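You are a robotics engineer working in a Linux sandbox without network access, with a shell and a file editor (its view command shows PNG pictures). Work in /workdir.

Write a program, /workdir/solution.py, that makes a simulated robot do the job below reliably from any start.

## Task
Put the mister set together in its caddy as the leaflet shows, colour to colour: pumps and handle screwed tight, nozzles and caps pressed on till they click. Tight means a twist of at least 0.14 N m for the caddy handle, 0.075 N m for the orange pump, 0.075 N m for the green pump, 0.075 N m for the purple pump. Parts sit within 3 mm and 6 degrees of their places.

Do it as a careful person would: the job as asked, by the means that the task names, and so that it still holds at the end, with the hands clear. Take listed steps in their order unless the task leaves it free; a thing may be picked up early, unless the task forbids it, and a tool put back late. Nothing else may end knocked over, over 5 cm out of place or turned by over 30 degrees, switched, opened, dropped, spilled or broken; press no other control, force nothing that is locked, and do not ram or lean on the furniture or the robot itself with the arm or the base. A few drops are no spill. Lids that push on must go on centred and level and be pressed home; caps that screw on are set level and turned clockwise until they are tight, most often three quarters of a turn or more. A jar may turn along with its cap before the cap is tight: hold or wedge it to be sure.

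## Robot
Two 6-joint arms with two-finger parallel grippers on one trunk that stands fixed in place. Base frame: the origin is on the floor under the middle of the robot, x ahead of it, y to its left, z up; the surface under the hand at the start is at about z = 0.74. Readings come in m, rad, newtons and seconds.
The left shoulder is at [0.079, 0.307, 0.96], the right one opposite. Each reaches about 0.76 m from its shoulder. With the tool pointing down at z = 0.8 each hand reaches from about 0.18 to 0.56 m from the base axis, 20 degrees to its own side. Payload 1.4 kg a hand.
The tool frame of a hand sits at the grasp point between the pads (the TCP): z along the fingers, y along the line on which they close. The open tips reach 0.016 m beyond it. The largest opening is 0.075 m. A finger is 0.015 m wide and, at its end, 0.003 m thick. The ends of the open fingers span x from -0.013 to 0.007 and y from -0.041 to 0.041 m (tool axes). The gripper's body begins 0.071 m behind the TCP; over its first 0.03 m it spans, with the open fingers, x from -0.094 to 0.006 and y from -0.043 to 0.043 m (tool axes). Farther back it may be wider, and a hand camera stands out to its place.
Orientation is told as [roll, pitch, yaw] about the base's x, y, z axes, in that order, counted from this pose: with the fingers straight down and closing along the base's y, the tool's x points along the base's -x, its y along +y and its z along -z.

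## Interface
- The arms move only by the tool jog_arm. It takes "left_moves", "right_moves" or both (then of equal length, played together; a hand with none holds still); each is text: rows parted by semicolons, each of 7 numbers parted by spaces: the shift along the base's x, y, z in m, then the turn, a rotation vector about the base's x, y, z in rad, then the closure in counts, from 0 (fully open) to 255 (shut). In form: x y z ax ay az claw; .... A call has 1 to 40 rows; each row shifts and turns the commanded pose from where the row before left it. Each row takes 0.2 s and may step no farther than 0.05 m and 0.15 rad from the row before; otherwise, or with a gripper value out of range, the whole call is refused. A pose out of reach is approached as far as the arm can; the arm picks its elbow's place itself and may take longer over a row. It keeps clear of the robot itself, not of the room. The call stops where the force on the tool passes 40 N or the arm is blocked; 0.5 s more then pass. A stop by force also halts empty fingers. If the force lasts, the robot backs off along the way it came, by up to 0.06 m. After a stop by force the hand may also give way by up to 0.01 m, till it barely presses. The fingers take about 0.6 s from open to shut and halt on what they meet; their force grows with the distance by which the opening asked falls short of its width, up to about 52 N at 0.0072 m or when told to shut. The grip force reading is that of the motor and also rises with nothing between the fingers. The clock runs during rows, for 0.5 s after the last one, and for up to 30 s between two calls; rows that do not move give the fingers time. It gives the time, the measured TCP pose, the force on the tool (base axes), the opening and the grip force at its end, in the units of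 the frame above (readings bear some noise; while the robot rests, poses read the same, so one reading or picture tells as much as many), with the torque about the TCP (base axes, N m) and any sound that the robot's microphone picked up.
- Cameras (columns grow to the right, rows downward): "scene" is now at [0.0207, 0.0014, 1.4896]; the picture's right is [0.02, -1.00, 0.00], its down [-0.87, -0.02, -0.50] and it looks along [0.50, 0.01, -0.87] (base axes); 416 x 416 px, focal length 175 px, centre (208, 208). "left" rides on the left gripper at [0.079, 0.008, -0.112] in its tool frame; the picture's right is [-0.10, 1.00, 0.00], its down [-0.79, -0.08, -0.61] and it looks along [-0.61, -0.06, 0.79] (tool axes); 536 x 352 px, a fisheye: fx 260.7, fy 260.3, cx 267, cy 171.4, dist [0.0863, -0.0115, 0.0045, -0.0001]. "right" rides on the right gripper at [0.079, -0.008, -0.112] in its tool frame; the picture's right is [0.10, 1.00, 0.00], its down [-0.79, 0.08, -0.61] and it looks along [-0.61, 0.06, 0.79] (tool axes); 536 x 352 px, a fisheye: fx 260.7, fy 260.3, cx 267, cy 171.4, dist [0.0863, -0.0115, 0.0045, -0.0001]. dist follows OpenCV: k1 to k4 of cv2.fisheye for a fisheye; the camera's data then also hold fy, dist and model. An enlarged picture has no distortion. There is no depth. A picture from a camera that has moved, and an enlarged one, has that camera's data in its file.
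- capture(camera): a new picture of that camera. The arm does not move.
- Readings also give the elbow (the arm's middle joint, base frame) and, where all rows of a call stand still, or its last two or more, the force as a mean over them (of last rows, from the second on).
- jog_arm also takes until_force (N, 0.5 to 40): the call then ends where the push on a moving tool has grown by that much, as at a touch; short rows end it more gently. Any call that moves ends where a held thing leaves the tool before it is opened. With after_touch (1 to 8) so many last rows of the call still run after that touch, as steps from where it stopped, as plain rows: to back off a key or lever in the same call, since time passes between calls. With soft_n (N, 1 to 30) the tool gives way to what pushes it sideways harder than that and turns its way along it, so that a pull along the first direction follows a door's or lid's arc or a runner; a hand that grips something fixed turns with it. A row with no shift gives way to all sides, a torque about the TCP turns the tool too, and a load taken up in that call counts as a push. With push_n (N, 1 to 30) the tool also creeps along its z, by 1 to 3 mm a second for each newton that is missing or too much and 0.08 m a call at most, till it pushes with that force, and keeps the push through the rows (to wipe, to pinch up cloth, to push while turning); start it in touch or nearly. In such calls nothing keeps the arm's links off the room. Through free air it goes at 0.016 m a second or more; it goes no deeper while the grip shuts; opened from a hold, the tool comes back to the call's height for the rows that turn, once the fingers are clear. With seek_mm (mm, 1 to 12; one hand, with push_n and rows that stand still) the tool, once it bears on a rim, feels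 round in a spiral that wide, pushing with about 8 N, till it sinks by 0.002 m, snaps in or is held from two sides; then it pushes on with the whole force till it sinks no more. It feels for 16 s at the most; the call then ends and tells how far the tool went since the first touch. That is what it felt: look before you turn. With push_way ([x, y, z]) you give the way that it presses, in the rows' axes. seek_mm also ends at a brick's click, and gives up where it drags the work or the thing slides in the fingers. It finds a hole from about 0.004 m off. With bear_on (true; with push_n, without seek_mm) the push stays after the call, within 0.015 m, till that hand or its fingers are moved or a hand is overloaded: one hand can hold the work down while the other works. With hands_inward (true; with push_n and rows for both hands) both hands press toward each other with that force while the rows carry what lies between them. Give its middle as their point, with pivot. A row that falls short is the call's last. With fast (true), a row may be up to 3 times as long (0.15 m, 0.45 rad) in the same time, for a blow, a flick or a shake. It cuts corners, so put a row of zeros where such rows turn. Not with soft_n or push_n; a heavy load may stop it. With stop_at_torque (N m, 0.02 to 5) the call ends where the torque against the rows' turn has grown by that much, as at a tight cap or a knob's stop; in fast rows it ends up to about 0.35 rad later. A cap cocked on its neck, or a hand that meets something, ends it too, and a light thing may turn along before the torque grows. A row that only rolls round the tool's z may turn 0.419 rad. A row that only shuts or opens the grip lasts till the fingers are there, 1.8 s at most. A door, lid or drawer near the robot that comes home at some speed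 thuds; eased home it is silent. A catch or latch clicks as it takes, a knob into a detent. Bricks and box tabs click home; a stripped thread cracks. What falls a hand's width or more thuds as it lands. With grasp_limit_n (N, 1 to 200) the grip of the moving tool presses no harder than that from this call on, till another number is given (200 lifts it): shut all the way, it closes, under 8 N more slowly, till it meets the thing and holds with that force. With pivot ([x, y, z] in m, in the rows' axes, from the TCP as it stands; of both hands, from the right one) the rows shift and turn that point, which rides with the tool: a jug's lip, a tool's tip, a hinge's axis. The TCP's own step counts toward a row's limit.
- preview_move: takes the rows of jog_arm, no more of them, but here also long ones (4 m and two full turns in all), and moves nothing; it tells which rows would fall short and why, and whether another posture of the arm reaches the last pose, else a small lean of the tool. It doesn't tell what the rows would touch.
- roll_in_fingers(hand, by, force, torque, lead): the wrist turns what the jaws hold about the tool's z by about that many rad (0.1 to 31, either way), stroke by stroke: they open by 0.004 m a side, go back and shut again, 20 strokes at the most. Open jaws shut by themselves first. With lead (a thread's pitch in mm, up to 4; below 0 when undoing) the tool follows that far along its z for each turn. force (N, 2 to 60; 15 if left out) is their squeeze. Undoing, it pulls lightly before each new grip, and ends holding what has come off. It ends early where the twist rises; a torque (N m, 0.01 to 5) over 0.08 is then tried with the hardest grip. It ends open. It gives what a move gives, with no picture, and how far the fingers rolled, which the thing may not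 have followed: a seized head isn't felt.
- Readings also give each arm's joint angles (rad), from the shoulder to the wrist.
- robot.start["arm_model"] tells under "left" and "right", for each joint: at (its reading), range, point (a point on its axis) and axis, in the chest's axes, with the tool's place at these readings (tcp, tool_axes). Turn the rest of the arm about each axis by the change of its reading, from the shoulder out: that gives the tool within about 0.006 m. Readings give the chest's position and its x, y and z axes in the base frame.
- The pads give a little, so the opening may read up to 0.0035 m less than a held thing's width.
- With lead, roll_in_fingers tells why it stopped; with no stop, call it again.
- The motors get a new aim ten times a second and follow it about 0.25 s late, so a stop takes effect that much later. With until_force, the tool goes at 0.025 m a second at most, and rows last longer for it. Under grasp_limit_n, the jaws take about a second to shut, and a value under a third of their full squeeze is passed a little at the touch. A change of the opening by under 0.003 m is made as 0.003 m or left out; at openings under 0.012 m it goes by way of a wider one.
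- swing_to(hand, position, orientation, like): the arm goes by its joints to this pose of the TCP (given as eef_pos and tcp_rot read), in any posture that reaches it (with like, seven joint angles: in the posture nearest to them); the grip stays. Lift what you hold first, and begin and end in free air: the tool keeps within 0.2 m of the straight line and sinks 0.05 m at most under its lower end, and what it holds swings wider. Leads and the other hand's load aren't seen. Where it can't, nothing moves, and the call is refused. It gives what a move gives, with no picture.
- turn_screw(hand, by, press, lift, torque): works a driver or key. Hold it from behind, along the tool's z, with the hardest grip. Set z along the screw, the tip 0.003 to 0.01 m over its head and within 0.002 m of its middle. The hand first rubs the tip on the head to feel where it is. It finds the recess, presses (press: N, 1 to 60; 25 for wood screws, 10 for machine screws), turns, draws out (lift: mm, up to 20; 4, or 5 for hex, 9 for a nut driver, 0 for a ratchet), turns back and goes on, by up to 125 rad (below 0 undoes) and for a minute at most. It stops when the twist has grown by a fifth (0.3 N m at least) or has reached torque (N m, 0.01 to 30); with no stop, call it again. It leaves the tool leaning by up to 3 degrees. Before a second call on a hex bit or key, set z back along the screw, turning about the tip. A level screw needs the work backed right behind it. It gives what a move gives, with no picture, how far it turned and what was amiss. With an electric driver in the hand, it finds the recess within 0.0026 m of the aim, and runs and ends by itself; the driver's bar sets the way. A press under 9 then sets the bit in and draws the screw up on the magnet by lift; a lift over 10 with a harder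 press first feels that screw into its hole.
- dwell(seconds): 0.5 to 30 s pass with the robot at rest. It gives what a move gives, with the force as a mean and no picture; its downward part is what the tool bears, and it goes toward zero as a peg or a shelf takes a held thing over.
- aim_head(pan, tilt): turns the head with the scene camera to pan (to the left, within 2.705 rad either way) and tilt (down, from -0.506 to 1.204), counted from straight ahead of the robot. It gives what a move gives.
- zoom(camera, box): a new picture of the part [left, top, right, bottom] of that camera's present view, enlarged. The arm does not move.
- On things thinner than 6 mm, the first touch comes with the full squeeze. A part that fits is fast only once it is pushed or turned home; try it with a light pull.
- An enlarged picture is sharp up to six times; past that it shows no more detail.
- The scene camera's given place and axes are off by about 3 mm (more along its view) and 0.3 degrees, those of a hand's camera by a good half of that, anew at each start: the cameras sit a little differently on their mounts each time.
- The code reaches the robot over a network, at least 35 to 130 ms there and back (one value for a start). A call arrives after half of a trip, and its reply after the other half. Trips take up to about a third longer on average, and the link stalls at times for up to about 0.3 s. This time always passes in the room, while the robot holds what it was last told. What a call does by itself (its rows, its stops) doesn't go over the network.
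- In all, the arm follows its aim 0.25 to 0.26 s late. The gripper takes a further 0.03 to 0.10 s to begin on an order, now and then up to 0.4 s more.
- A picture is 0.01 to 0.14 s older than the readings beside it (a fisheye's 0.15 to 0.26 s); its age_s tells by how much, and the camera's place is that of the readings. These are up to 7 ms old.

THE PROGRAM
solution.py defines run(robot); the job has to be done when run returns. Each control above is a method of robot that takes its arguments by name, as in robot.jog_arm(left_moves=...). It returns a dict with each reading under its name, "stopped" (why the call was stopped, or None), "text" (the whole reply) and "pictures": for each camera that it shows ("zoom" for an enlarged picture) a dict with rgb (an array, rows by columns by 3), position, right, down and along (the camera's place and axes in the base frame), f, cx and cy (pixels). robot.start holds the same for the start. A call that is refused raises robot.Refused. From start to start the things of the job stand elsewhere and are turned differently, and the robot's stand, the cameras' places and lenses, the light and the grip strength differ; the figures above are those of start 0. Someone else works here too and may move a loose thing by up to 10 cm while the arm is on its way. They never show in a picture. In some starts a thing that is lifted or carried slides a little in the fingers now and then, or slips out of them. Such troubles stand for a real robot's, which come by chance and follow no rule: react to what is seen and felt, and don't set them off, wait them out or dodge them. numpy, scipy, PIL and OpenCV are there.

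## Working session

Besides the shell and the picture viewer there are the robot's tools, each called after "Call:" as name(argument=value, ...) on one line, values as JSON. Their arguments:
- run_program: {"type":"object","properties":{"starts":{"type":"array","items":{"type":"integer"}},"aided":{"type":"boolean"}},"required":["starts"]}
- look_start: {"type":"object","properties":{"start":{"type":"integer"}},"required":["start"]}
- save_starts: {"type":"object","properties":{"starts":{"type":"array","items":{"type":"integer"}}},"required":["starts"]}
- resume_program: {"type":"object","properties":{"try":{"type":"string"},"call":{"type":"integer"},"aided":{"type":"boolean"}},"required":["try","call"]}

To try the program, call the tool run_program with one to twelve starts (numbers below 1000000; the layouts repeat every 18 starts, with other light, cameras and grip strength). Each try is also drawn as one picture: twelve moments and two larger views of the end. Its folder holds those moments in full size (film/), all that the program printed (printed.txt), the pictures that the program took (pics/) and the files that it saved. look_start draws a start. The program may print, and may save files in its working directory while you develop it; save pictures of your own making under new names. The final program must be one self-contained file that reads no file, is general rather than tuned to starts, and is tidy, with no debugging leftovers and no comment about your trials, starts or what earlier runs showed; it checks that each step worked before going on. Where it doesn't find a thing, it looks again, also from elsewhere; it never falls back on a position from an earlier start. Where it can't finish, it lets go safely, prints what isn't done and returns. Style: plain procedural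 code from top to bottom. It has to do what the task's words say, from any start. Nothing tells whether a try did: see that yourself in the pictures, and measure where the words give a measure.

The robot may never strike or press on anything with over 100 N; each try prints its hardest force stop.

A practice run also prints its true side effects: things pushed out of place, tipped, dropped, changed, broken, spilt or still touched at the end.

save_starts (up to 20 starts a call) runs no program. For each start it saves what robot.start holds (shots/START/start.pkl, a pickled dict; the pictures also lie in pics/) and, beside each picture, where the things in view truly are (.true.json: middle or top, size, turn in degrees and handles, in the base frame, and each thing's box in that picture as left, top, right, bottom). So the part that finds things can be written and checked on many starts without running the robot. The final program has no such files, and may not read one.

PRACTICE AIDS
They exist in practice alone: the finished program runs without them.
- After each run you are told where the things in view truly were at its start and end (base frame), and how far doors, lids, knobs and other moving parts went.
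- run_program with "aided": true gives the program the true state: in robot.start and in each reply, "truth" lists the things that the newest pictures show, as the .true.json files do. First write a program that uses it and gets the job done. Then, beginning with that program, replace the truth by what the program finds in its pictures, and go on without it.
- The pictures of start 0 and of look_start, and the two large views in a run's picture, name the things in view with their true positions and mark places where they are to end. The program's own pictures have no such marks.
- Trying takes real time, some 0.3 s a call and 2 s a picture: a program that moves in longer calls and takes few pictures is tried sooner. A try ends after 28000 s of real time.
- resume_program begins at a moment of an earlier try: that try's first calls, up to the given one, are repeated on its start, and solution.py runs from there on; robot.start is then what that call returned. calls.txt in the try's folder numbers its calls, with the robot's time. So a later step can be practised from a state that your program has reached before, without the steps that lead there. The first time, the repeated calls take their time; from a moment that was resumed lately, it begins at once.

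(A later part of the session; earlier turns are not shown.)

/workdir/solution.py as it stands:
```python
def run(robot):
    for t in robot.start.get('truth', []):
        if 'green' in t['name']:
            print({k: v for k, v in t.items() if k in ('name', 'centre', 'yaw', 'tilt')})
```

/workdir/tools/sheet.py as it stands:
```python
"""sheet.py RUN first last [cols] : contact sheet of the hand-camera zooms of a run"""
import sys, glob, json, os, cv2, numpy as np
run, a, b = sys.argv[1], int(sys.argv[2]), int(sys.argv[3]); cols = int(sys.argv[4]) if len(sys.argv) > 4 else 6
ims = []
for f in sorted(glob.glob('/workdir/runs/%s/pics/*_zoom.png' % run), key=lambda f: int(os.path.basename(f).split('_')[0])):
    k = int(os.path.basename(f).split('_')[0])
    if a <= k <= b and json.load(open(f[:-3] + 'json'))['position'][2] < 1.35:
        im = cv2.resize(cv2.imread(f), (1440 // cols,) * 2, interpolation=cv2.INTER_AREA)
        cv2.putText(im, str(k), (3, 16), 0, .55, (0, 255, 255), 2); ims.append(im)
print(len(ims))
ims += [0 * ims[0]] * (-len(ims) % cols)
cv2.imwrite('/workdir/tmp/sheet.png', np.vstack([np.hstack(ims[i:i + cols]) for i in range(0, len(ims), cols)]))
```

Call:
resume_program(try="066_start256", call=465, aided=true)

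```text
start 256: the program ran to its end; ended at 848 s after 0 calls; force stops 0; side effects: none; picture: runs/069_start256/film.png
truly, at the start (base frame, m): bamboo caddy middle [0.526, -0.06, 0.76], turned -67.0 degrees; orange bottle middle [0.6, 0.308, 0.782], turned 155.0 degrees; green bottle middle [0.419, 0.15, 0.782], turned 103.0 degrees; purple bottle middle [0.603, 0.089, 0.782], turned 152.0 degrees; refill funnel middle [0.57, -0.323, 0.813], turned -165.0 degrees; caddy handle middle [0.458, 0.253, 0.812], turned -148.0 degrees; orange pump middle [0.43, -0.285, 0.753], turned 147.0 degrees; orange nozzle middle [0.369, -0.436, 0.747], turned 69.0 degrees; orange cap middle [0.346, 0.129, 0.754], turned -169.0 degrees; green pump middle [0.352, -0.174, 0.753], turned 15.0 degrees; green nozzle middle [0.518, -0.444, 0.747], turned -46.0 degrees; green cap middle [0.528, 0.276, 0.754], turned 6.0 degrees; purple pump middle [0.363, -0.342, 0.753], turned 161.0 degrees; purple nozzle middle [0.405, -0.3, 0.747], turned -111.0 degrees; purple cap middle [0.485, 0.161, 0.754], turned -92.0 degrees; pump holder middle [0.564, -0.298, 0.775], turned -75.0 degrees
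truly, at the end (base frame, m): bamboo caddy middle [0.526, -0.06, 0.76], turned -67.0 degrees; orange bottle middle [0.476, -0.039, 0.791], turned 111.0 degrees; green bottle middle [0.548, -0.009, 0.791], turned 3.0 degrees; purple bottle middle [0.577, -0.08, 0.791], turned 179.0 degrees; refill funnel middle [0.504, -0.111, 0.77], turned -145.0 degrees; caddy handle middle [0.458, 0.253, 0.812], turned -148.0 degrees; orange pump middle [0.43, -0.285, 0.753], turned 147.0 degrees; orange cap middle [0.346, 0.129, 0.754], turned -169.0 degrees; green pump middle [0.548, -0.009, 0.811], turned 125.0 degrees; green cap middle [0.528, 0.276, 0.754], turned 6.0 degrees; purple pump middle [0.577, -0.08, 0.81], turned -152.0 degrees; purple cap middle [0.485, 0.161, 0.754], turned -92.0 degrees; pump holder middle [0.563, -0.298, 0.775], turned -76.0 degrees; mister leaflet middle [0.803, -0.186, 0.873], turned -73.0 degrees; pink mailer right front ear middle [0.368, 0.635, 0.741], turned to -0.0 degrees (shut 90.0, open 0.0); pink mailer front wall middle [0.367, 0.755, 0.741], turned to 0.0 degrees (shut 90.0, open 0.0)
truly, parts that move: pink mailer right front ear turns from 90 (shut) to 0 (open) degrees: -0 at the start, -0 to -0 on the way, -0 at the end; pink mailer front wall turns from 90 (shut) to 0 (open) degrees: 0 at the start, 0 to 0 on the way, 0 at the end
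{'name': 'green bottle', 'centre': [0.548, -0.009, 0.791], 'yaw': 3.0, 'tilt': 0}
{'name': 'green pump', 'centre': [0.548, -0.009, 0.811], 'yaw': 125.0, 'tilt': 0}
{'name': 'green cap', 'centre': [0.528, 0.276, 0.754], 'yaw': 6.0, 'tilt': 0}
```

```bash
cd /workdir && cp src_bak_066/solution_066.py solution.py; for d in runs/05[2378]_* runs/063_* runs/065_*; do grep -h "REL.*pump" $d/dev.txt 2>/dev/null | sed "s|^.*REL|$(basename $d | cut -c10-)|"; done | cut -c1-110
```

```text
202 purple pump [-1, -105, -1, 1, -106, -104, -105, -1, 1, -1, -102, -1, -92, 1, -3, -1, -95, -4, -2, 1]
202 green pump [-106, 1, -107, -105, -1, -105, -106, -106, -85]
202 orange pump [-105, -1, -106, -1, -106, -106, -106, -1, 1, -107, -1, -82, 1, -1, 1, -1, 1, -1]
203 orange pump [-105, 1, -106, -1, 1, -107, -106, -106, -1, -107, 1, -84, -1, 1, -1, 1, -1, 1, -1]
203 green pump [-104, -104, -106, -107, -107, -105, -1, -87, 1, -1, 1, -1, 1, -1, 1]
203 purple pump [-107, -102, -106, -105, -1, -106, -106, -88, 1, -1, 1, -1, 1]
204 purple pump [-105, -105, -1, 1, -1, -105, -1, -105, -1, -105, -107, -85, -1, 1, -1, 1]
204 green pump [-95, 1, -95, -94, -95, -95, -94, -94, -1, -1, -54, -3, -1, 1]
204 orange pump [-105, -1, -106, -105, 1, -1, -1, -105, -107, 1, -106, -1, -84, 1, -1, 1]
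205 purple pump [-106, -105, -1, -105, -106, -106, -106, -85, -1, 1, -1, 1, -1, 1, -1, 1]
205 orange pump [1, -105, -105, -1, -104, -106, 1, -1, 1, -107, -107, -86, -1, 1, -1, 1, -1, 1, -1]
205 green pump [-106, -1, -103, -1, -105, -106, -106, -107, -85, -1]
206 green pump [-106, -107, -106, -105, -1, 1, -108, 1, -107, -82, 1, -1, 1, -1]
206 purple pump [-1, -94, -1, -92, -94, -94, 1, -95, 1, -1, -93, -59, -89, -1, -1, -7]
206 orange pump [-104, -107, 1, -107, -107, -106, -107, -83, 1, -1]
207 green pump [-106, -106, -106, 1, -107, 1, -106, -1, 1, -108, -1, -82, -1, 1]
207 purple pump [-106, -106, -1, -105, -106, -106, -106, -84]
207 orange pump [-100, -98, -105, -106, -105, -107, -99, 1, -1]
208 purple pump [-104, 1, -104, -104, 1, -106, -105, -105, -1, -93, 1, -1, 1, -1, 1, -1]
208 green pump [-105, -104, -105, -102, 1, -107, -106, 1, -1, -91, 1, -2, -1, 1, -1, 1, -1, 1]
208 orange pump [-101, -106, -105, 1, -105, -1, -105, -106, -1, 1, -76, -3, -13, -1, 1]
209 orange pump [-98, -1, -104, -106, -105, -106, -106, -93, -1, 1, -1, 1, -1]
209 purple pump [-106, -105, -102, -105, -106, -106, -1, -89, -1, 1, -1, 1, -1, 1]
209 green pump [-106, -105, -106, 1, -104, -107, -105, -88, 1, -1, 1, -1, 1, -1, 1, -1, 1, -1, 1, -1, 1]
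210 green pump [1, -106, -103, -105, -1, -105, -106, -106, -88, -1, 1, -1]
210 purple pump [-106, -106, -106, -106, -1, -106, 1, -1, -106, -84, 1, -1, 1, -1, 1, -1, 1, -1, 1, -1]
210 orange pump [-1, -105, -100, -105, -104, 1, -1, -106, -105, -95, 1, -1, 1, -1]
211 green pump [-105, -1, 1, -101, -1, -104, -1, 1, -1, -103, -106, -106, -93, 1, -1, 1, -1]
211 orange pump [-105, -105, -104, -106, -1, -105, -106, -1, -87, -1, 1, -1]
211 purple pump [-106, -105, -104, -105, -107, 1, -106, -88, -1, 1, -1]
212 purple pump [-106, -106, -106, -106, -107, -107, 1, -83, -1, 1, -1, 1, -1, 1, -1, 1, -1, 1]
212 green pump [1, -105, -105, -104, -103, -105, -1, -105, -92, -1, 1, -1]
212 orange pump [-104, -1, 1, -1, -106, -105, -107, -105, -106, -1, -85]
213 purple pump [-1, -93, -94, 1, -14, -1, -87, -95, 1, -93, -94, -1, 1, -94, -56, -1, 1, -1, 1, -1]
213 orange pump [-106, -106, -106, 1, -107, -107, -108, -76, 1, -6]
213 green pump [1, -1, -105, 1, -107, -1, -105, 1, -1, -105, -107, -106, -84, -1, 1, -1, 1, -1, 1, -1, 1, -1]
218 orange pump [-98, -93, -92, -107, -106, -106, -1, -104, -1, -12]
218 green pump [-1, -63, -1, -64, -65, -65, -24, -3, 1, -1, -7, -1, 1, -1, 1, -1, 1, -8, 1, -1, 1, -1, 1, -1, 
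218 purple pump [-21, -1, -22, -24, -22, -22, -24, -22, -24, 1, -24, 1, -23, -1, -22, -23, -1, -23, -23, -1, -
237 orange pump [-102, -106, -104, -104, -106, -107, 1, -92, -1, -1, 1, -1, 1, -1]
237 purple pump [-1, 1, -94, -1, 1, -95, 1, -96, 1, -95, 1, -1, -94, -95, -95, -59, 1, -1, 1]
237 green pump [-106, -106, -85, -1, 1, -1, 1, -1]
218 purple pump [-102, -1, 1, -106, -105, -105, 1, -1, -105, -106, 1, -92, -1, 1, -1, 1, -1]
218 green pump [-105, -105, -105, -105, 1, -107, 1, -106, -1, 1, -83, -6, 1, -1]
218 orange pump [-103, -106, -98, 1, -1, 1, -104, -105, -1, -105, -80, -3, -16, 1, -1, 1]
238 purple pump [-106, -105, -103, 1, -106, 1, -78, -92, -1, -26, -1, -68, -8, 1, -1, -15, -11, -1, -1]
238 green pump [-106, 1, -106, -31, -105, 1, -1, -106, -27, 1, -1, -39, 1, -1, -72, 1, -1, 1, -54, -1, -70, -5
238 orange pump [1, -106, -106, -105, -106, -107, 1, -107, -84, -1, 1, -1, 1, -1, 1, -1, 1]
254 purple pump [1, -101, 1, -1, -101, -99, -100, -1, -107, 1, -107, 1, -1, -97, -8, -1, 1]
254 green pump [1, -103, -104, -102, -106, -106, -106, -90, -3, -1, 1, -1]
254 orange pump [-102, -104, -103, 1, -105, -107, 1, -1, -105, 1, -1, -95]
```

```bash
cd /workdir && cat > tmp/rels.py <<'EOF'
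import glob, re, os, sys, collections
tot = collections.Counter(); n = 0
for d in sorted(glob.glob('/workdir/runs/*')):
    if int(os.path.basename(d)[:3]) < int(sys.argv[1]): continue
    f = d + '/dev.txt'
    if not os.path.exists(f): continue
    for l in open(f):
        m = re.search(r'REL (\w+ pump) (\[.*\])', l)
        if m:
            r = eval(m.group(2)); big = [x for x in r if abs(x) > 1]; s = -sum(r); n += 1
            tot[int(s // 5 * 5)] += 1
            if not 712 <= s <= 735 or sum(1 for x in big if -60 < x < -9) > 1: print(os.path.basename(d), m.group(1), s, big)
print(n, sorted(tot.items()))
EOF
python3 tmp/rels.py 43; grep -h "truly, at the end" /dev/null; sed -n '/^def bearing/,/^def /p;/^def can_bear_down/,/^def /p' solution.py; grep -n "^PUSHES\|^GRIPS\|^FITS" -A6 solution.py | head -50
```

```text
058_start213 purple pump 721 [-93, -94, -14, -87, -95, -93, -94, -94, -56]
063_start218 green pump 300 [-63, -64, -65, -65, -24, -3, -7, -8]
063_start218 purple pump 720 [-21, -22, -24, -22, -22, -24, -22, -24, -24, -23, -22, -23, -23, -23, -21, -24, -23, -23, -23, -23, -23, -22, -23, -22, -23, -23, -23, -23, -22, -23, -22, -11]
063_start237 green pump 298 [-106, -106, -85]
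065_start238 purple pump 720 [-106, -105, -103, -106, -78, -92, -26, -68, -8, -15, -11]
065_start238 green pump 721 [-106, -106, -31, -105, -106, -27, -39, -72, -54, -70, -5]
51 [(295, 1), (300, 1), (715, 5), (720, 44)]
def bearing(hand, q, point, force):
    """By how much the command must lead the motor angles q for a point of the tool to bear down with a force."""
    tool = tool_at(hand, q)
    torque = jacobian(*chain(arms[hand], q)[1:], tool[..., :3, :3] @ point + tool[..., :3, 3])[..., :3] @ (-UP * force)
    return torque * (1 / STIFFNESS + arms[hand]['errors'][6:12])


def sink(hand, depth, point, force):
def can_bear_down(hand, q, balls, force):
    """For each set of motor angles, whether the robot will take the command that presses with a force.

    That command lies well beyond the tool, and the robot keeps it, too, clear of its own body.
    """
    commands = chain(arms[hand], q + bearing(hand, q, np.zeros(3), force))[0]
    return gaps_to_robot(at_tools(commands, balls[:, :3]), balls[:, 3]).min(1) > 0


def clearance(hand, q, balls, skip=(), floor=0.0, reach_out=0.06):
1546:GRIPS = {'bottle': (47 * MM, 36 * MM, 30), 'funnel': (37 * MM, 36 * MM, 20), 'pump': (66 * MM, 27 * MM, 30),
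1547-         'nozzle': (11 * MM, 14.4 * MM, 30), 'cap': (19 * MM, 27 * MM, 30), 'handle': (133 * MM, 27.6 * MM, 50)}
1548-# Other heights, widths and rolls of the hand for a part that is hard to get at, to be put down in a better place.
1549-SPARE_GRIPS = {'pump': [(10 * MM, 3 * MM, 0), (24 * MM, 3 * MM, 0)], 'handle': [(65 * MM, 8 * MM, 0)], 'bottle': [(20 * MM, 36 * MM, 0)],
1550-               'funnel': [(33 * MM, 36 * MM, 0), (5 * MM, 8 * MM, 0)],
1551-               **{kind: [(None, GRIPS[kind][1], roll) for roll in (-0.27, -0.14, 0.14, 0.27)] for kind in ('nozzle', 'cap')}}
1552-# Ways to grasp: how much wider than the part the jaws open, how far out it sits in them, and what that way costs.
--
1555:PUSHES = {'pump': 24, 'nozzle': 27, 'cap': 27, 'handle': 8}
1556-PADS = np.array([-4, 0, 10]) * MM
1557-STAND_OFF = 50 * MM
1558-# By how much (rad) a part may have swung in the fingers: if it was taken standing and has met nothing since, and else.
1559-FIRM_SWING, LOOSE_SWING = 0.006, 0.025
1560-SWINGS = (0, -0.07, 0.07, -0.14, 0.14, -0.25, 0.25, -0.45, 0.45, -0.8, 0.8, -1.2, 1.2)
1561-TIPPING_COST, REGRASP_COST, AWKWARD, HOPELESS = 6, 10, 30, 300
--
2004:FITS = {kind: dict(zip(('place', 'rise', 'clear', 'mouth', 'rest', 'step'), np.array(heights) * MM)) for kind, heights in {
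2005-    'funnel': (9, 50, 17, 16.8, 0, 1.2), 'bottle': (9, 50, 17.6, 17.5, 0, 1.2), 'pump': (17.5, 95, 65.2, 10.2, 6, 3.0),
2006-    'nozzle': (79.2, 40, 7.7, 7.55, 7.5, 0.9), 'cap': (71, 52, 22, 8.3, 8, 1.0), 'handle': (28.4, 42, 12.6, 12.3, 4, 1.6)}.items()}
2007-# Steps ahead of the camera, the way in which a picture tells least, and across.
2008-SEARCH = ((0, 0), (-1, 0), (1, 0), (0, 0), (-2, 0), (2, 0), (-0.5, -0.6), (0.5, 0.6), (-0.5, 0.6), (0.5, -0.6), (-3, 0), (3, 0))
2009-PUSH_GRIPS = {'nozzle': 45, 'cap': 35}
2010-
```

```bash
cd /workdir && python3 tools/sheet.py 066_start256 425 520 4
```

```text
10
```

View /workdir/tmp/sheet.png

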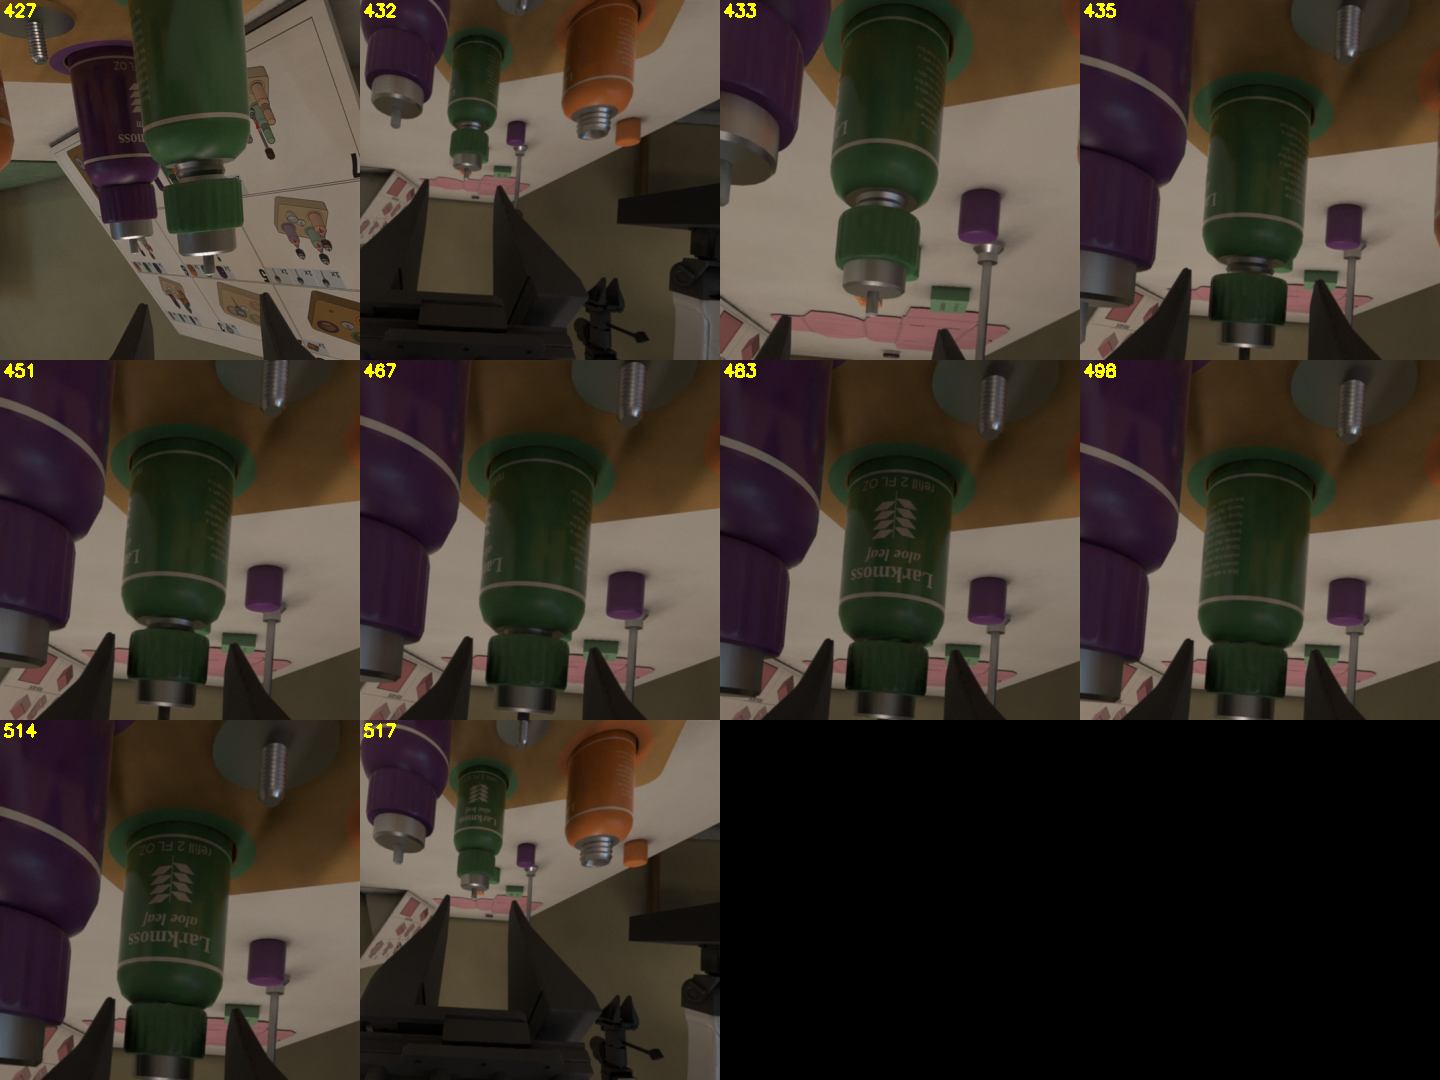

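```bash
cd /workdir && grep -h "DONE .* pump" runs/0{4[3-9],5,6}*/dev.txt 2>/dev/null | sed 's/.*array(\[\([^]]*\)\]).*/\1/' | awk -F, '{print $3}' | sort | uniq -c; grep -H "DONE .* pump" runs/0{4[3-9],5,6}*/dev.txt | grep -v " 50\. *\]" | cut -c1-170; grep -n "^PROFILES" -A28 solution.py | cut -c1-170; sed -n '/^def hold_for/,/^def holds_for/p' solution.py; grep -n "FINGER" solution.py | head -20
```

```text
    179   50.
      2   51.
     14   56.
     96  50.
      8  56.
runs/050_start144/dev.txt:[355 644s] DONE green pump (array([ 43., -35.,  51.]), 0, [0.485, -0.008, 0.76], -175.0) cpu 64
runs/051_start156/dev.txt:[528 907s] DONE green pump (array([38., 41., 56.]), 0, [0.465, 0.11, 0.76], -88.0) cpu 104
runs/051_start156/dev.txt:[581 1012s] DONE purple pump (array([ 41., -37.,  56.]), 0, [0.465, 0.11, 0.76], -88.0) cpu 110
runs/051_start156/dev.txt:[635 1108s] DONE orange pump (array([-40.,  38.,  56.]), 0, [0.465, 0.11, 0.76], -88.0) cpu 116
runs/051_start157/dev.txt:[475 786s] DONE green pump (array([ 48., -26.,  56.]), 0, [0.421, 0.117, 0.76], -164.0) cpu 95
runs/051_start157/dev.txt:[529 887s] DONE orange pump (array([27., 49., 56.]), 0, [0.421, 0.117, 0.76], -164.0) cpu 103
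runs/051_start157/dev.txt:[562 944s] DONE purple pump (array([-26., -47.,  56.]), 0, [0.421, 0.117, 0.76], -164.0) cpu 107
runs/051_start158/dev.txt:[743 1075s] DONE purple pump (array([44., 33., 56.]), 0, [0.47, 0.062, 0.76], -8.0) cpu 151
runs/051_start158/dev.txt:[779 1143s] DONE green pump (array([-32.,  44.,  56.]), 0, [0.47, 0.062, 0.76], -8.0) cpu 154
runs/051_start158/dev.txt:[814 1205s] DONE orange pump (array([-43., -33.,  56.]), 0, [0.47, 0.062, 0.76], -8.0) cpu 156
runs/051_start161/dev.txt:[598 981s] DONE purple pump (array([-28., -49.,  56.]), 0, [0.34, 0.116, 0.76], -164.0) cpu 190
runs/051_start161/dev.txt:[684 1136s] DONE green pump (array([ 48., -26.,  56.]), 0, [0.341, 0.116, 0.76], -164.0) cpu 209
runs/051_start162/dev.txt:[576 936s] DONE orange pump (array([36., 41., 56.]), 0, [0.485, -0.008, 0.76], -175.0) cpu 150
runs/051_start162/dev.txt:[629 1025s] DONE purple pump (array([-36., -43.,  56.]), 0, [0.485, -0.008, 0.76], -175.0) cpu 158
runs/051_start164/dev.txt:[669 1105s] DONE purple pump (array([55.,  3., 56.]), 0, [0.412, 0.24, 0.76], -41.0) cpu 167
runs/051_start164/dev.txt:[725 1204s] DONE green pump (array([-3., 55., 56.]), 0, [0.412, 0.24, 0.76], -41.0) cpu 173
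runs/051_start164/dev.txt:[757 1259s] DONE orange pump (array([-55.,  -4.,  56.]), 0, [0.412, 0.24, 0.76], -41.0) cpu 177
runs/051_start165/dev.txt:[531 899s] DONE purple pump (array([36., 42., 56.]), 0, [0.488, 0.127, 0.76], 5.0) cpu 148
runs/051_start165/dev.txt:[584 999s] DONE green pump (array([-43.,  35.,  56.]), 0, [0.488, 0.127, 0.76], 5.0) cpu 155
runs/051_start165/dev.txt:[635 1087s] DONE orange pump (array([-35., -41.,  56.]), 0, [0.488, 0.127, 0.76], 5.0) cpu 162
runs/051_start166/dev.txt:[541 896s] DONE purple pump (array([ 51., -21.,  56.]), 0, [0.526, -0.06, 0.76], -67.0) cpu 124
runs/051_start166/dev.txt:[572 950s] DONE green pump (array([21., 52., 56.]), 0, [0.526, -0.06, 0.76], -67.0) cpu 127
runs/051_start166/dev.txt:[636 1084s] DONE orange pump (array([-51.,  21.,  56.]), 0, [0.525, -0.06, 0.76], -67.0) cpu 150
runs/052_start178/dev.txt:[512 962s] DONE purple pump (array([ 36., -42.,  51.]), 0, [0.533, 0.126, 0.76], -94.0) cpu 59
def hold_for(kind, lean, out=PADS[2], height=None, roll=0.0):
    """A part's pose in the tool's frame, with its axis crossing the pads and the fingers leaning against it."""
    if height is None:
        upside_down = abs(lean) > 1.7 and kind in ('cap', 'nozzle')
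        height = SHAPES[kind]['height'] - GRIPS[kind][0] if upside_down else GRIPS[kind][0]
    return shift([PADS[0], 0, out]) @ turn(UP * roll) @ inverse(tool_pose(UP * height, 0, lean))


def holds_for(kind, step, out=PADS[2], height=None, span=None, roll=0.0):
17:FINGERS_DOWN = np.diag([-1.0, 1.0, -1.0, 1.0])
105:    return shift(position) @ turn(UP * yaw) @ turn([0, -tilt, 0]) @ FINGERS_DOWN
248:    return pose @ FINGERS_DOWN
276:    angles = Rotation.from_matrix((pose @ FINGERS_DOWN)[:3, :3]).as_euler('xyz')
442:FINGER_TIP = 16 * MM
444:FINGER = np.array([(-16, -12, 4, 3), (0, -26, 5, 5), (12, -38, 5, 7), (48, -85, 6, 20), (66, -90, 6, 26)]) * MM
489:    heights = np.arange(-FINGER_TIP - MM, 66 * MM, 1.5 * MM)
492:    back, front, thick = (np.interp(heights, FINGER[:, 0], FINGER[:, i]) for i in (1, 2, 3))
841:        back, front, thick = (np.interp(height, FINGER[:, 0], FINGER[:, i]) for i in (1, 2, 3))
849:    balls[:, 3] += 0.03 * (FINGER_TIP - balls[:, 2])
```

```bash
cd /workdir && grep -n "CHECKPOINT\|REL\|DONE" runs/065_start238/dev.txt | cut -c1-200 | head -24; sed -n '/^def inspect/,/^def seen_on_seat/p;/^def shows_on_seat/,/^def side_view/p;/^def refit_seat/,/^def look_at_seat/p;/^def squeeze/,/^def /p' solution.py
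```

```text
69:[86 143s] CHECKPOINT ready call 86
70:[86 143s] CHECKPOINT funnel_86 call 86
217:[129 230s] DONE funnel (array([-21., -52.,  10.]), 0, [0.526, -0.06, 0.76], -67.0) cpu 27
236:[138 235s] CHECKPOINT purple_bottle_138 call 138
257:[147 238s] CHECKPOINT green_bottle_147 call 147
278:[172 282s] DONE green bottle (array([21., 51., 31.]), 0, [0.526, -0.06, 0.76], -67.0) cpu 31
279:[172 282s] CHECKPOINT orange_bottle_172 call 172
303:[201 334s] DONE orange bottle (array([-52.,  21.,  31.]), 0, [0.526, -0.06, 0.76], -67.0) cpu 32
304:[201 334s] CHECKPOINT purple_bottle_201 call 201
325:[227 382s] DONE purple bottle (array([ 50., -21.,  31.]), 0, [0.526, -0.06, 0.76], -67.0) cpu 34
341:[236 389s] CHECKPOINT purple_pump_236 call 236
415:[371 658s]   REL purple pump [-106, -105, -103, 1, -106, 1, -78, -92, -1, -26, -1, -68, -8, 1, -1, -15, -11, -1, -1]
416:[371 658s] DONE purple pump (array([ 51., -20.,  50.]), 0, [0.526, -0.06, 0.76], -67.0) cpu 43
417:[371 658s] CHECKPOINT green_pump_371 call 371
491:[508 945s]   REL green pump [-106, 1, -106, -31, -105, 1, -1, -106, -27, 1, -1, -39, 1, -1, -72, 1, -1, 1, -54, -1, -70, -5, -1, 1, -1]
492:[508 945s] DONE green pump (array([21., 50., 50.]), 0, [0.526, -0.06, 0.76], -67.0) cpu 49
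493:[508 945s] CHECKPOINT orange_pump_508 call 508
565:[646 1221s]   REL orange pump [1, -106, -106, -105, -106, -107, 1, -107, -84, -1, 1, -1, 1, -1, 1, -1, 1]
566:[646 1221s] DONE orange pump (array([-51.,  22.,  50.]), 0, [0.526, -0.06, 0.76], -67.0) cpu 59
579:[655 1227s] CHECKPOINT purple_nozzle_655 call 655
615:[694 1287s] DONE purple nozzle (array([ 51., -20.,  92.]), 0, [0.526, -0.06, 0.76], -67.0) cpu 62
616:[694 1287s] CHECKPOINT green_nozzle_694 call 694
657:[739 1364s] DONE green nozzle (array([21., 51., 92.]), 0, [0.526, -0.06, 0.76], -67.0) cpu 64
658:[739 1364s] CHECKPOINT orange_nozzle_739 call 739
def squeeze(hand, force, span=None):
    """Shut the fingers with a limited force. Tells whether they stop at the width that is expected."""
    arms[hand]['claw'] = 255
    rest(hand, 4, grasp_limit_n=force)
    if span and not shut_on(hand, span):
        rest(hand, 4)
    return not span or shut_on(hand, span)


def descent(hand, goal, drop):
def refit_seat(view, name, reach):
    """Fit what a part goes on to a picture: the caddy, or the stack in its socket. Tells how well it shows."""
    if seat_of(name) == 'caddy':
        return refit_caddy(view, reach)
    stack = stack_under(name)
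    pieces = [(things[part]['kind'], inverse(things[stack[0]]['pose']) @ things[part]['pose']) for part in stack]
    socket = place_of(stack[0])
    pose, share, _ = fit(view, pieces, socket, socket, [1.5 * MM, 1.5 * MM, 1 * MM, 0.008, 0.008, 0], reach, others_than(*stack))
    if share > 0.5:
        for part, (_, inner) in zip(stack, pieces):
            things[part]['pose'] = pose @ inner
    return share


def look_at_seat(hand, name):
def shows_on_seat(view, name, heights, needed=0.5):
    """Fit a part that has been left on its seat at one of some heights to a picture. Tells whether it shows there."""
    if not view:
        return False
    refit_seat(view, name, 5 * MM)
    starts = [place_of(name) @ shift(UP * height) for height in heights]
    others = others_than(name, *stack_under(name)[1:])
    pose, share, _ = max((fit(view, [(things[name]['kind'], np.eye(4))], start, start, [0.5 * MM, 0.5 * MM, 2 * MM, 0.02, 0.02, 0],
                              3 * MM, others) for start in starts), key=lambda result: result[1])
    if share > needed:
        things[name]['pose'] = pose
    return share > needed


def side_view(name, yaw=0.0):
def inspect(hand, name, heights, may_leave=False):
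    """Look at a part on its seat, from elsewhere too if need be and the hand may leave. Gives its height over its place."""
    things[name]['pose'] = place_of(name) @ shift(UP * heights[0])
    if not (shows_on_seat(look_at_seat(hand, name), name, heights) or may_leave and shows_on_seat(side_view(name), name, heights)):
        things[name]['doubted'] = True
        raise Trouble('the %s does not show on its seat' % name)
    return height_over_place(name)


def seen_on_seat(hand, name, lifted=0.0):
```

```bash
cd /workdir && grep -n "'bottle':\|'pump':" src/p3*.py | cut -c1-260; sed -n '/^SHAPES/,/^$/p' solution.py | head -30; sed -n 440,500p solution.py; sed -n 417,492p runs/065_start238/dev.txt | cut -c1-150 | tail -48
```

```text
6:    'bottle': dict(profile=[(0, 16.3), (1.7, 17.8), (63.5, 17.8), (68.4, 16.2), (72, 12), (72, 8.6), (81, 8.6), (83.7, 7.6)],
10:    'pump': dict(profile=[(1, 1.5), (35.6, 1.5), (42.8, 3.9), (56, 3.9), (56, 13.45), (69.4, 13.45), (71, 13),
22:PALE = {'pump': 11 * MM}
SHAPES = {
    'bottle': dict(profile=[(0, 16.3), (1.7, 17.8), (63.5, 17.8), (68.4, 16.2), (72, 12), (72, 8.6), (81, 8.6), (83.7, 7.6)],
                   rims=[(83.7, 6.5)], coloured=(2, 68), tilts=(0, 90)),
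    'cap': dict(profile=[(0, 13.45), (25.35, 13.45), (27.85, 12.55)], rims=[(0, 10.5)], coloured=(0, 28), tilts=(0, 90, 180)),
    'nozzle': dict(profile=[(0, 6.93), (12.85, 6.93), (13.45, 6.75)], rims=[], coloured=(0, 14), tilts=(0, 90, 180)),
    'pump': dict(profile=[(1, 1.5), (35.6, 1.5), (42.8, 3.9), (56, 3.9), (56, 13.45), (69.4, 13.45), (71, 13),
                          (71, 10.2), (78.4, 10.2), (78.4, 1.75), (86.9, 1.75)], rims=[], coloured=(56, 71), tilts=(90,)),
    'funnel': dict(profile=[(0, 3), (2, 4), (10.3, 4), (30.9, 18), (41, 18)], rims=[(41, 17)], coloured=(20, 41), tilts=(64, 180, 0)),
    'handle': dict(profile=[(0, 3), (2.3, 3), (2.3, 13), (3.3, 13), (10.2, 8.55), (15.3, 8.55), (15.3, 3.95), (119.2, 3.95),
                            (119.2, 8.6), (124.8, 14), (141.6, 14), (143.8, 12.8)], rims=[], coloured=(122.5, 143.5),
                   tilts=(0, 89.5, 180)),
}
for _shape in SHAPES.values():
    _shape.update(profile=np.array(_shape['profile']) * MM, rims=np.array(_shape['rims']).reshape(-1, 2) * MM,
                  coloured=np.array(_shape['coloured']) * MM, tilts=np.radians(_shape['tilts']))
    _shape['height'], _shape['radius'] = _shape['profile'].max(0)
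# The radius within which a part is white, so that it is lost against the table in an overexposed picture.
PALE = {'pump': 11 * MM}
# The radius of the opening in the foot of those parts whose outline does not tell one end from the other.
MOUTHS = {'nozzle': 2.9 * MM, 'cap': 10.5 * MM}

CORNERS = np.array(list(itertools.product((-1, 1), repeat=3)))

FINGER_TIP = 16 * MM
# A finger's section at heights above the grasp point: its back and front along the tool's x, and its thickness.
FINGER = np.array([(-16, -12, 4, 3), (0, -26, 5, 5), (12, -38, 5, 7), (48, -85, 6, 20), (66, -90, 6, 26)]) * MM


def new_thing(kind, pose, colour=None, boxes=None):
    """A loose thing, with the middle and the radius of a ball that holds it."""
    boxes = BLOCKS.get(kind, boxes)
    if boxes is None:
        middle, extent = UP * SHAPES[kind]['height'] / 2, np.hypot(SHAPES[kind]['height'] / 2, SHAPES[kind]['radius'])
    else:
        low, high = (boxes[:, 0] - boxes[:, 1]).min(0), (boxes[:, 0] + boxes[:, 1]).max(0)
        middle, extent = (low + high) / 2, length(high - low) / 2
    return dict(kind=kind, pose=pose, colour=colour, boxes=boxes, middle=middle, extent=extent, state='loose')


def middle_of(thing):
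    return apply(thing['pose'], thing['middle'])


def coloured_axis(kind, pose, count=1):
    """Points along the axis of a part's coloured stretch."""
    return apply(pose, np.outer(np.linspace(*SHAPES[kind]['coloured'], 2 * count + 1)[1::2], UP))


def others_than(*names):
    return [thing for name, thing in things.items() if name not in names]


def distance_to(thing, points):
    """Roughly the distance from points to a thing; below zero inside it."""
    local = apply(inverse(thing['pose']), points)
    if thing['boxes'] is not None:
        out = np.abs(local[..., None, :] - thing['boxes'][:, 0]) - thing['boxes'][:, 1]
        return (length(np.maximum(out, 0)) + np.minimum(out.max(-1), 0)).min(-1)
    profile = SHAPES[thing['kind']]['profile']
    z, r = local[..., 2], length(local[..., :2])
    best = np.full(z.shape, np.inf)
    for (z0, r0), (z1, r1) in zip(profile, profile[1:]):
        if z1 > z0:
            across, along = r - np.interp(z, [z0, z1], [r0, r1]), np.maximum(z0 - z, z - z1)
            best = np.minimum(best, np.where(along > 0, np.hypot(np.maximum(across, 0), along), across))
    return best


def behind_fingers(eye, points, width):
    """Which points the fingers hide, or nearly hide, from an eye; all in the tool's frame."""
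    heights = np.arange(-FINGER_TIP - MM, 66 * MM, 1.5 * MM)
    share = (-heights - eye[2]) / np.maximum(points[:, 2:] - eye[2], 1e-6)
    x, y = (eye[i] + share * (points[:, i:i + 1] - eye[i]) for i in (0, 1))
    back, front, thick = (np.interp(heights, FINGER[:, 0], FINGER[:, i]) for i in (1, 2, 3))
    out = np.abs(y) - width / 2
    return ((share < 1) & (x > back - MM) & (x < front + MM) & (out > -0.8 * MM) & (out < thick + 2 * MM)).any(1)


def ring(centre, radius, spacing):
    """Points on a level circle, and its tangents."""
    angle = np.linspace(0, 2 * np.pi, max(12, int(2 * np.pi * radius / spacing)), endpoint=False)
    out = np.c_[np.cos(angle), np.sin(angle), 0 * angle]
[407 728s]   inspect green pump off [ 0.07 -0.04  5.59] tilt 1.2 share 0.89
[407 728s]  strokes green pump right lean 50 sweep 108 cost 3.2
[412 744s]   fit v70 r caddy 1.00 n73 [ 0.4  0.3 -0.2] [ 0. -0. -0.]
[413 744s]   fit v71 r bottle 0.95 n79 [-1.3 -0.  -0.4] [ 0. -0. -0.]
[413 744s]   fit v71 r pump 0.96 n99 [0.1 0.1 1. ] [-0.9 -2.1  0. ]
[413 744s]   inspect green pump off [0.06 0.07 6.56] tilt 2.3 share 0.96
[415 747s]   fit v72 r bottle 0.92 n84 [-1.  -0.4 -0.3] [-0.1  0.1 -0. ]
[415 747s]   fit v72 r pump 0.90 n92 [-0.   0.1 -1.5] [ 0.2  0.3 -0. ]
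[415 747s]   inspect green pump off [-0.05  0.06  5.06] tilt 0.4 share 0.90
[419 755s]    stroke grip 25 push 6: turned 107 twist 0.135 None at [-1.81  0.33 -3.93] F [-3.6, -3.4, 6.5]
[426 771s]    stroke grip 25 push 6: turned 108 twist 0.159 None at [-1.44  1.12 -5.32] F [-3.7, -3.6, 5.5]
[430 778s]   fit v73 r bottle 0.98 n83 [-0.7 -0.3 -0.3] [-0.  0. -0.]
[430 778s]   fit v73 r pump 0.89 n90 [-0.1  0.1 -0.2] [0.4 0.8 0. ]
[430 778s]   fit v73 r pump 0.89 n90 [-0.1  0.1 -2. ] [0.5 0.8 0. ]
[430 778s]   inspect green pump off [-0.07  0.07  3.08] tilt 1.0 share 0.89
[434 787s]    stroke grip 25 push 6: turned 107 twist 0.122 None at [-1.11  1.55 -4.65] F [-2.7, -3.4, 6.1]
[441 802s]    stroke grip 25 push 6: turned 107 twist 0.078 None at [-1.52  1.69 -4.74] F [-4.1, -4.0, 6.7]
[445 809s]   fit v74 r bottle 0.95 n78 [-0.8  0.3 -1.2] [-0.  0. -0.]
[445 809s]   fit v74 r pump 0.90 n88 [-0.   0.1  0.7] [0.1 0.1 0. ]
[445 809s]   fit v74 r pump 0.90 n88 [-0.   0.1 -1. ] [0.1 0.1 0. ]
[445 809s]   inspect green pump off [-0.01  0.07  2.04] tilt 0.2 share 0.90
[449 818s]    stroke grip 45 push 24: turned 106 twist 0.116 None at [ -7.47  -0.56 -12.84] F [-2.0, -2.3, 24.4]
[456 835s]    stroke grip 45 push 24: turned 105 twist 0.250 None at [ -8.38   0.72 -14.91] F [-1.9, -2.3, 24.3]
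[460 843s]   fit v75 r bottle 0.99 n70 [-0.9 -0.6 -0.5] [-0.   0.1 -0. ]
[460 843s]   fit v75 r pump 0.90 n77 [-0.   0.   0.8] [-0. -0.  0.]
[460 843s]   fit v75 r pump 0.90 n77 [-0.   0.1 -1. ] [ 0. -0.  0.]
[460 843s]   inspect green pump off [-0.03  0.04  1.03] tilt 0.1 share 0.90
[464 852s]    stroke grip 45 push 24: turned 105 twist 0.153 None at [ -9.91   0.42 -16.27] F [-1.2, -2.5, 24.8]
[471 868s]    stroke grip 45 push 24: turned 105 twist 0.251 None at [-10.9    0.93 -17.47] F [-2.1, -2.5, 24.1]
[475 876s]   fit v76 r bottle 0.97 n72 [-0.3 -0.6  0.1] [-0.1  0.1 -0. ]
[475 876s]   fit v76 r pump 0.85 n89 [-0.1  0.1 -0.2] [ 0.3  0.5 -0. ]
[475 876s]   fit v76 r pump 0.85 n89 [-0.1  0.1 -1.2] [ 0.3  0.5 -0. ]
[475 876s]   inspect green pump off [-0.07  0.07 -0.2 ] tilt 0.6 share 0.85
[479 885s]    stroke grip 45 push 24: turned 106 twist 0.156 None at [ -7.36  -0.26 -13.14] F [-1.4, -3.6, 25.3]
[486 901s]    stroke grip 45 push 24: turned 105 twist 0.289 None at [ -9.73   0.11 -16.33] F [-2.6, -3.6, 24.8]
[490 909s]   fit v77 r bottle 0.99 n72 [-0.7 -0.2 -0.5] [-0.   0.1 -0. ]
[490 909s]   fit v77 r pump 0.90 n88 [-0.   0.2 -1. ] [0.4 0.6 0. ]
[490 909s]   fit v77 r pump 0.90 n88 [-0.   0.2 -0.8] [0.5 0.6 0. ]
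[490 909s]   inspect green pump off [-0.01  0.18 -0.98] tilt 0.8 share 0.90
[494 918s]    stroke grip 45 push 24: turned 105 twist 0.202 None at [ -7.35  -0.56 -13.58] F [-1.4, -2.2, 25.0]
[501 934s]    stroke grip 45 push 24: turned 105 twist 0.257 None at [ -8.03  -0.39 -15.08] F [-1.9, -1.7, 25.5]
[505 943s]   fit v78 r bottle 0.97 n73 [-1.6 -0.7 -1. ] [-0.1 -0.  -0. ]
[505 943s]   fit v78 r pump 0.88 n85 [-0.   0.1 -1. ] [ 0.2  0.1 -0. ]
[505 943s]   fit v78 r pump 0.88 n85 [-0.   0.1 -0. ] [0.2 0.2 0. ]
[505 943s]   inspect green pump off [-0.03  0.12 -1.01] tilt 0.2 share 0.88
[508 945s]   fit v79 r caddy 1.00 n84 [-0.1 -0.7  0.3] [-0. -0. -0.]
[508 945s]   REL green pump [-106, 1, -106, -31, -105, 1, -1, -106, -27, 1, -1, -39, 1, -1, -72, 1, -1, 1, -54, -1, -70, -5, -1, 1, -1]
[508 945s] DONE green pump (array([21., 50., 50.]), 0, [0.526, -0.06, 0.76], -67.0) cpu 49
```

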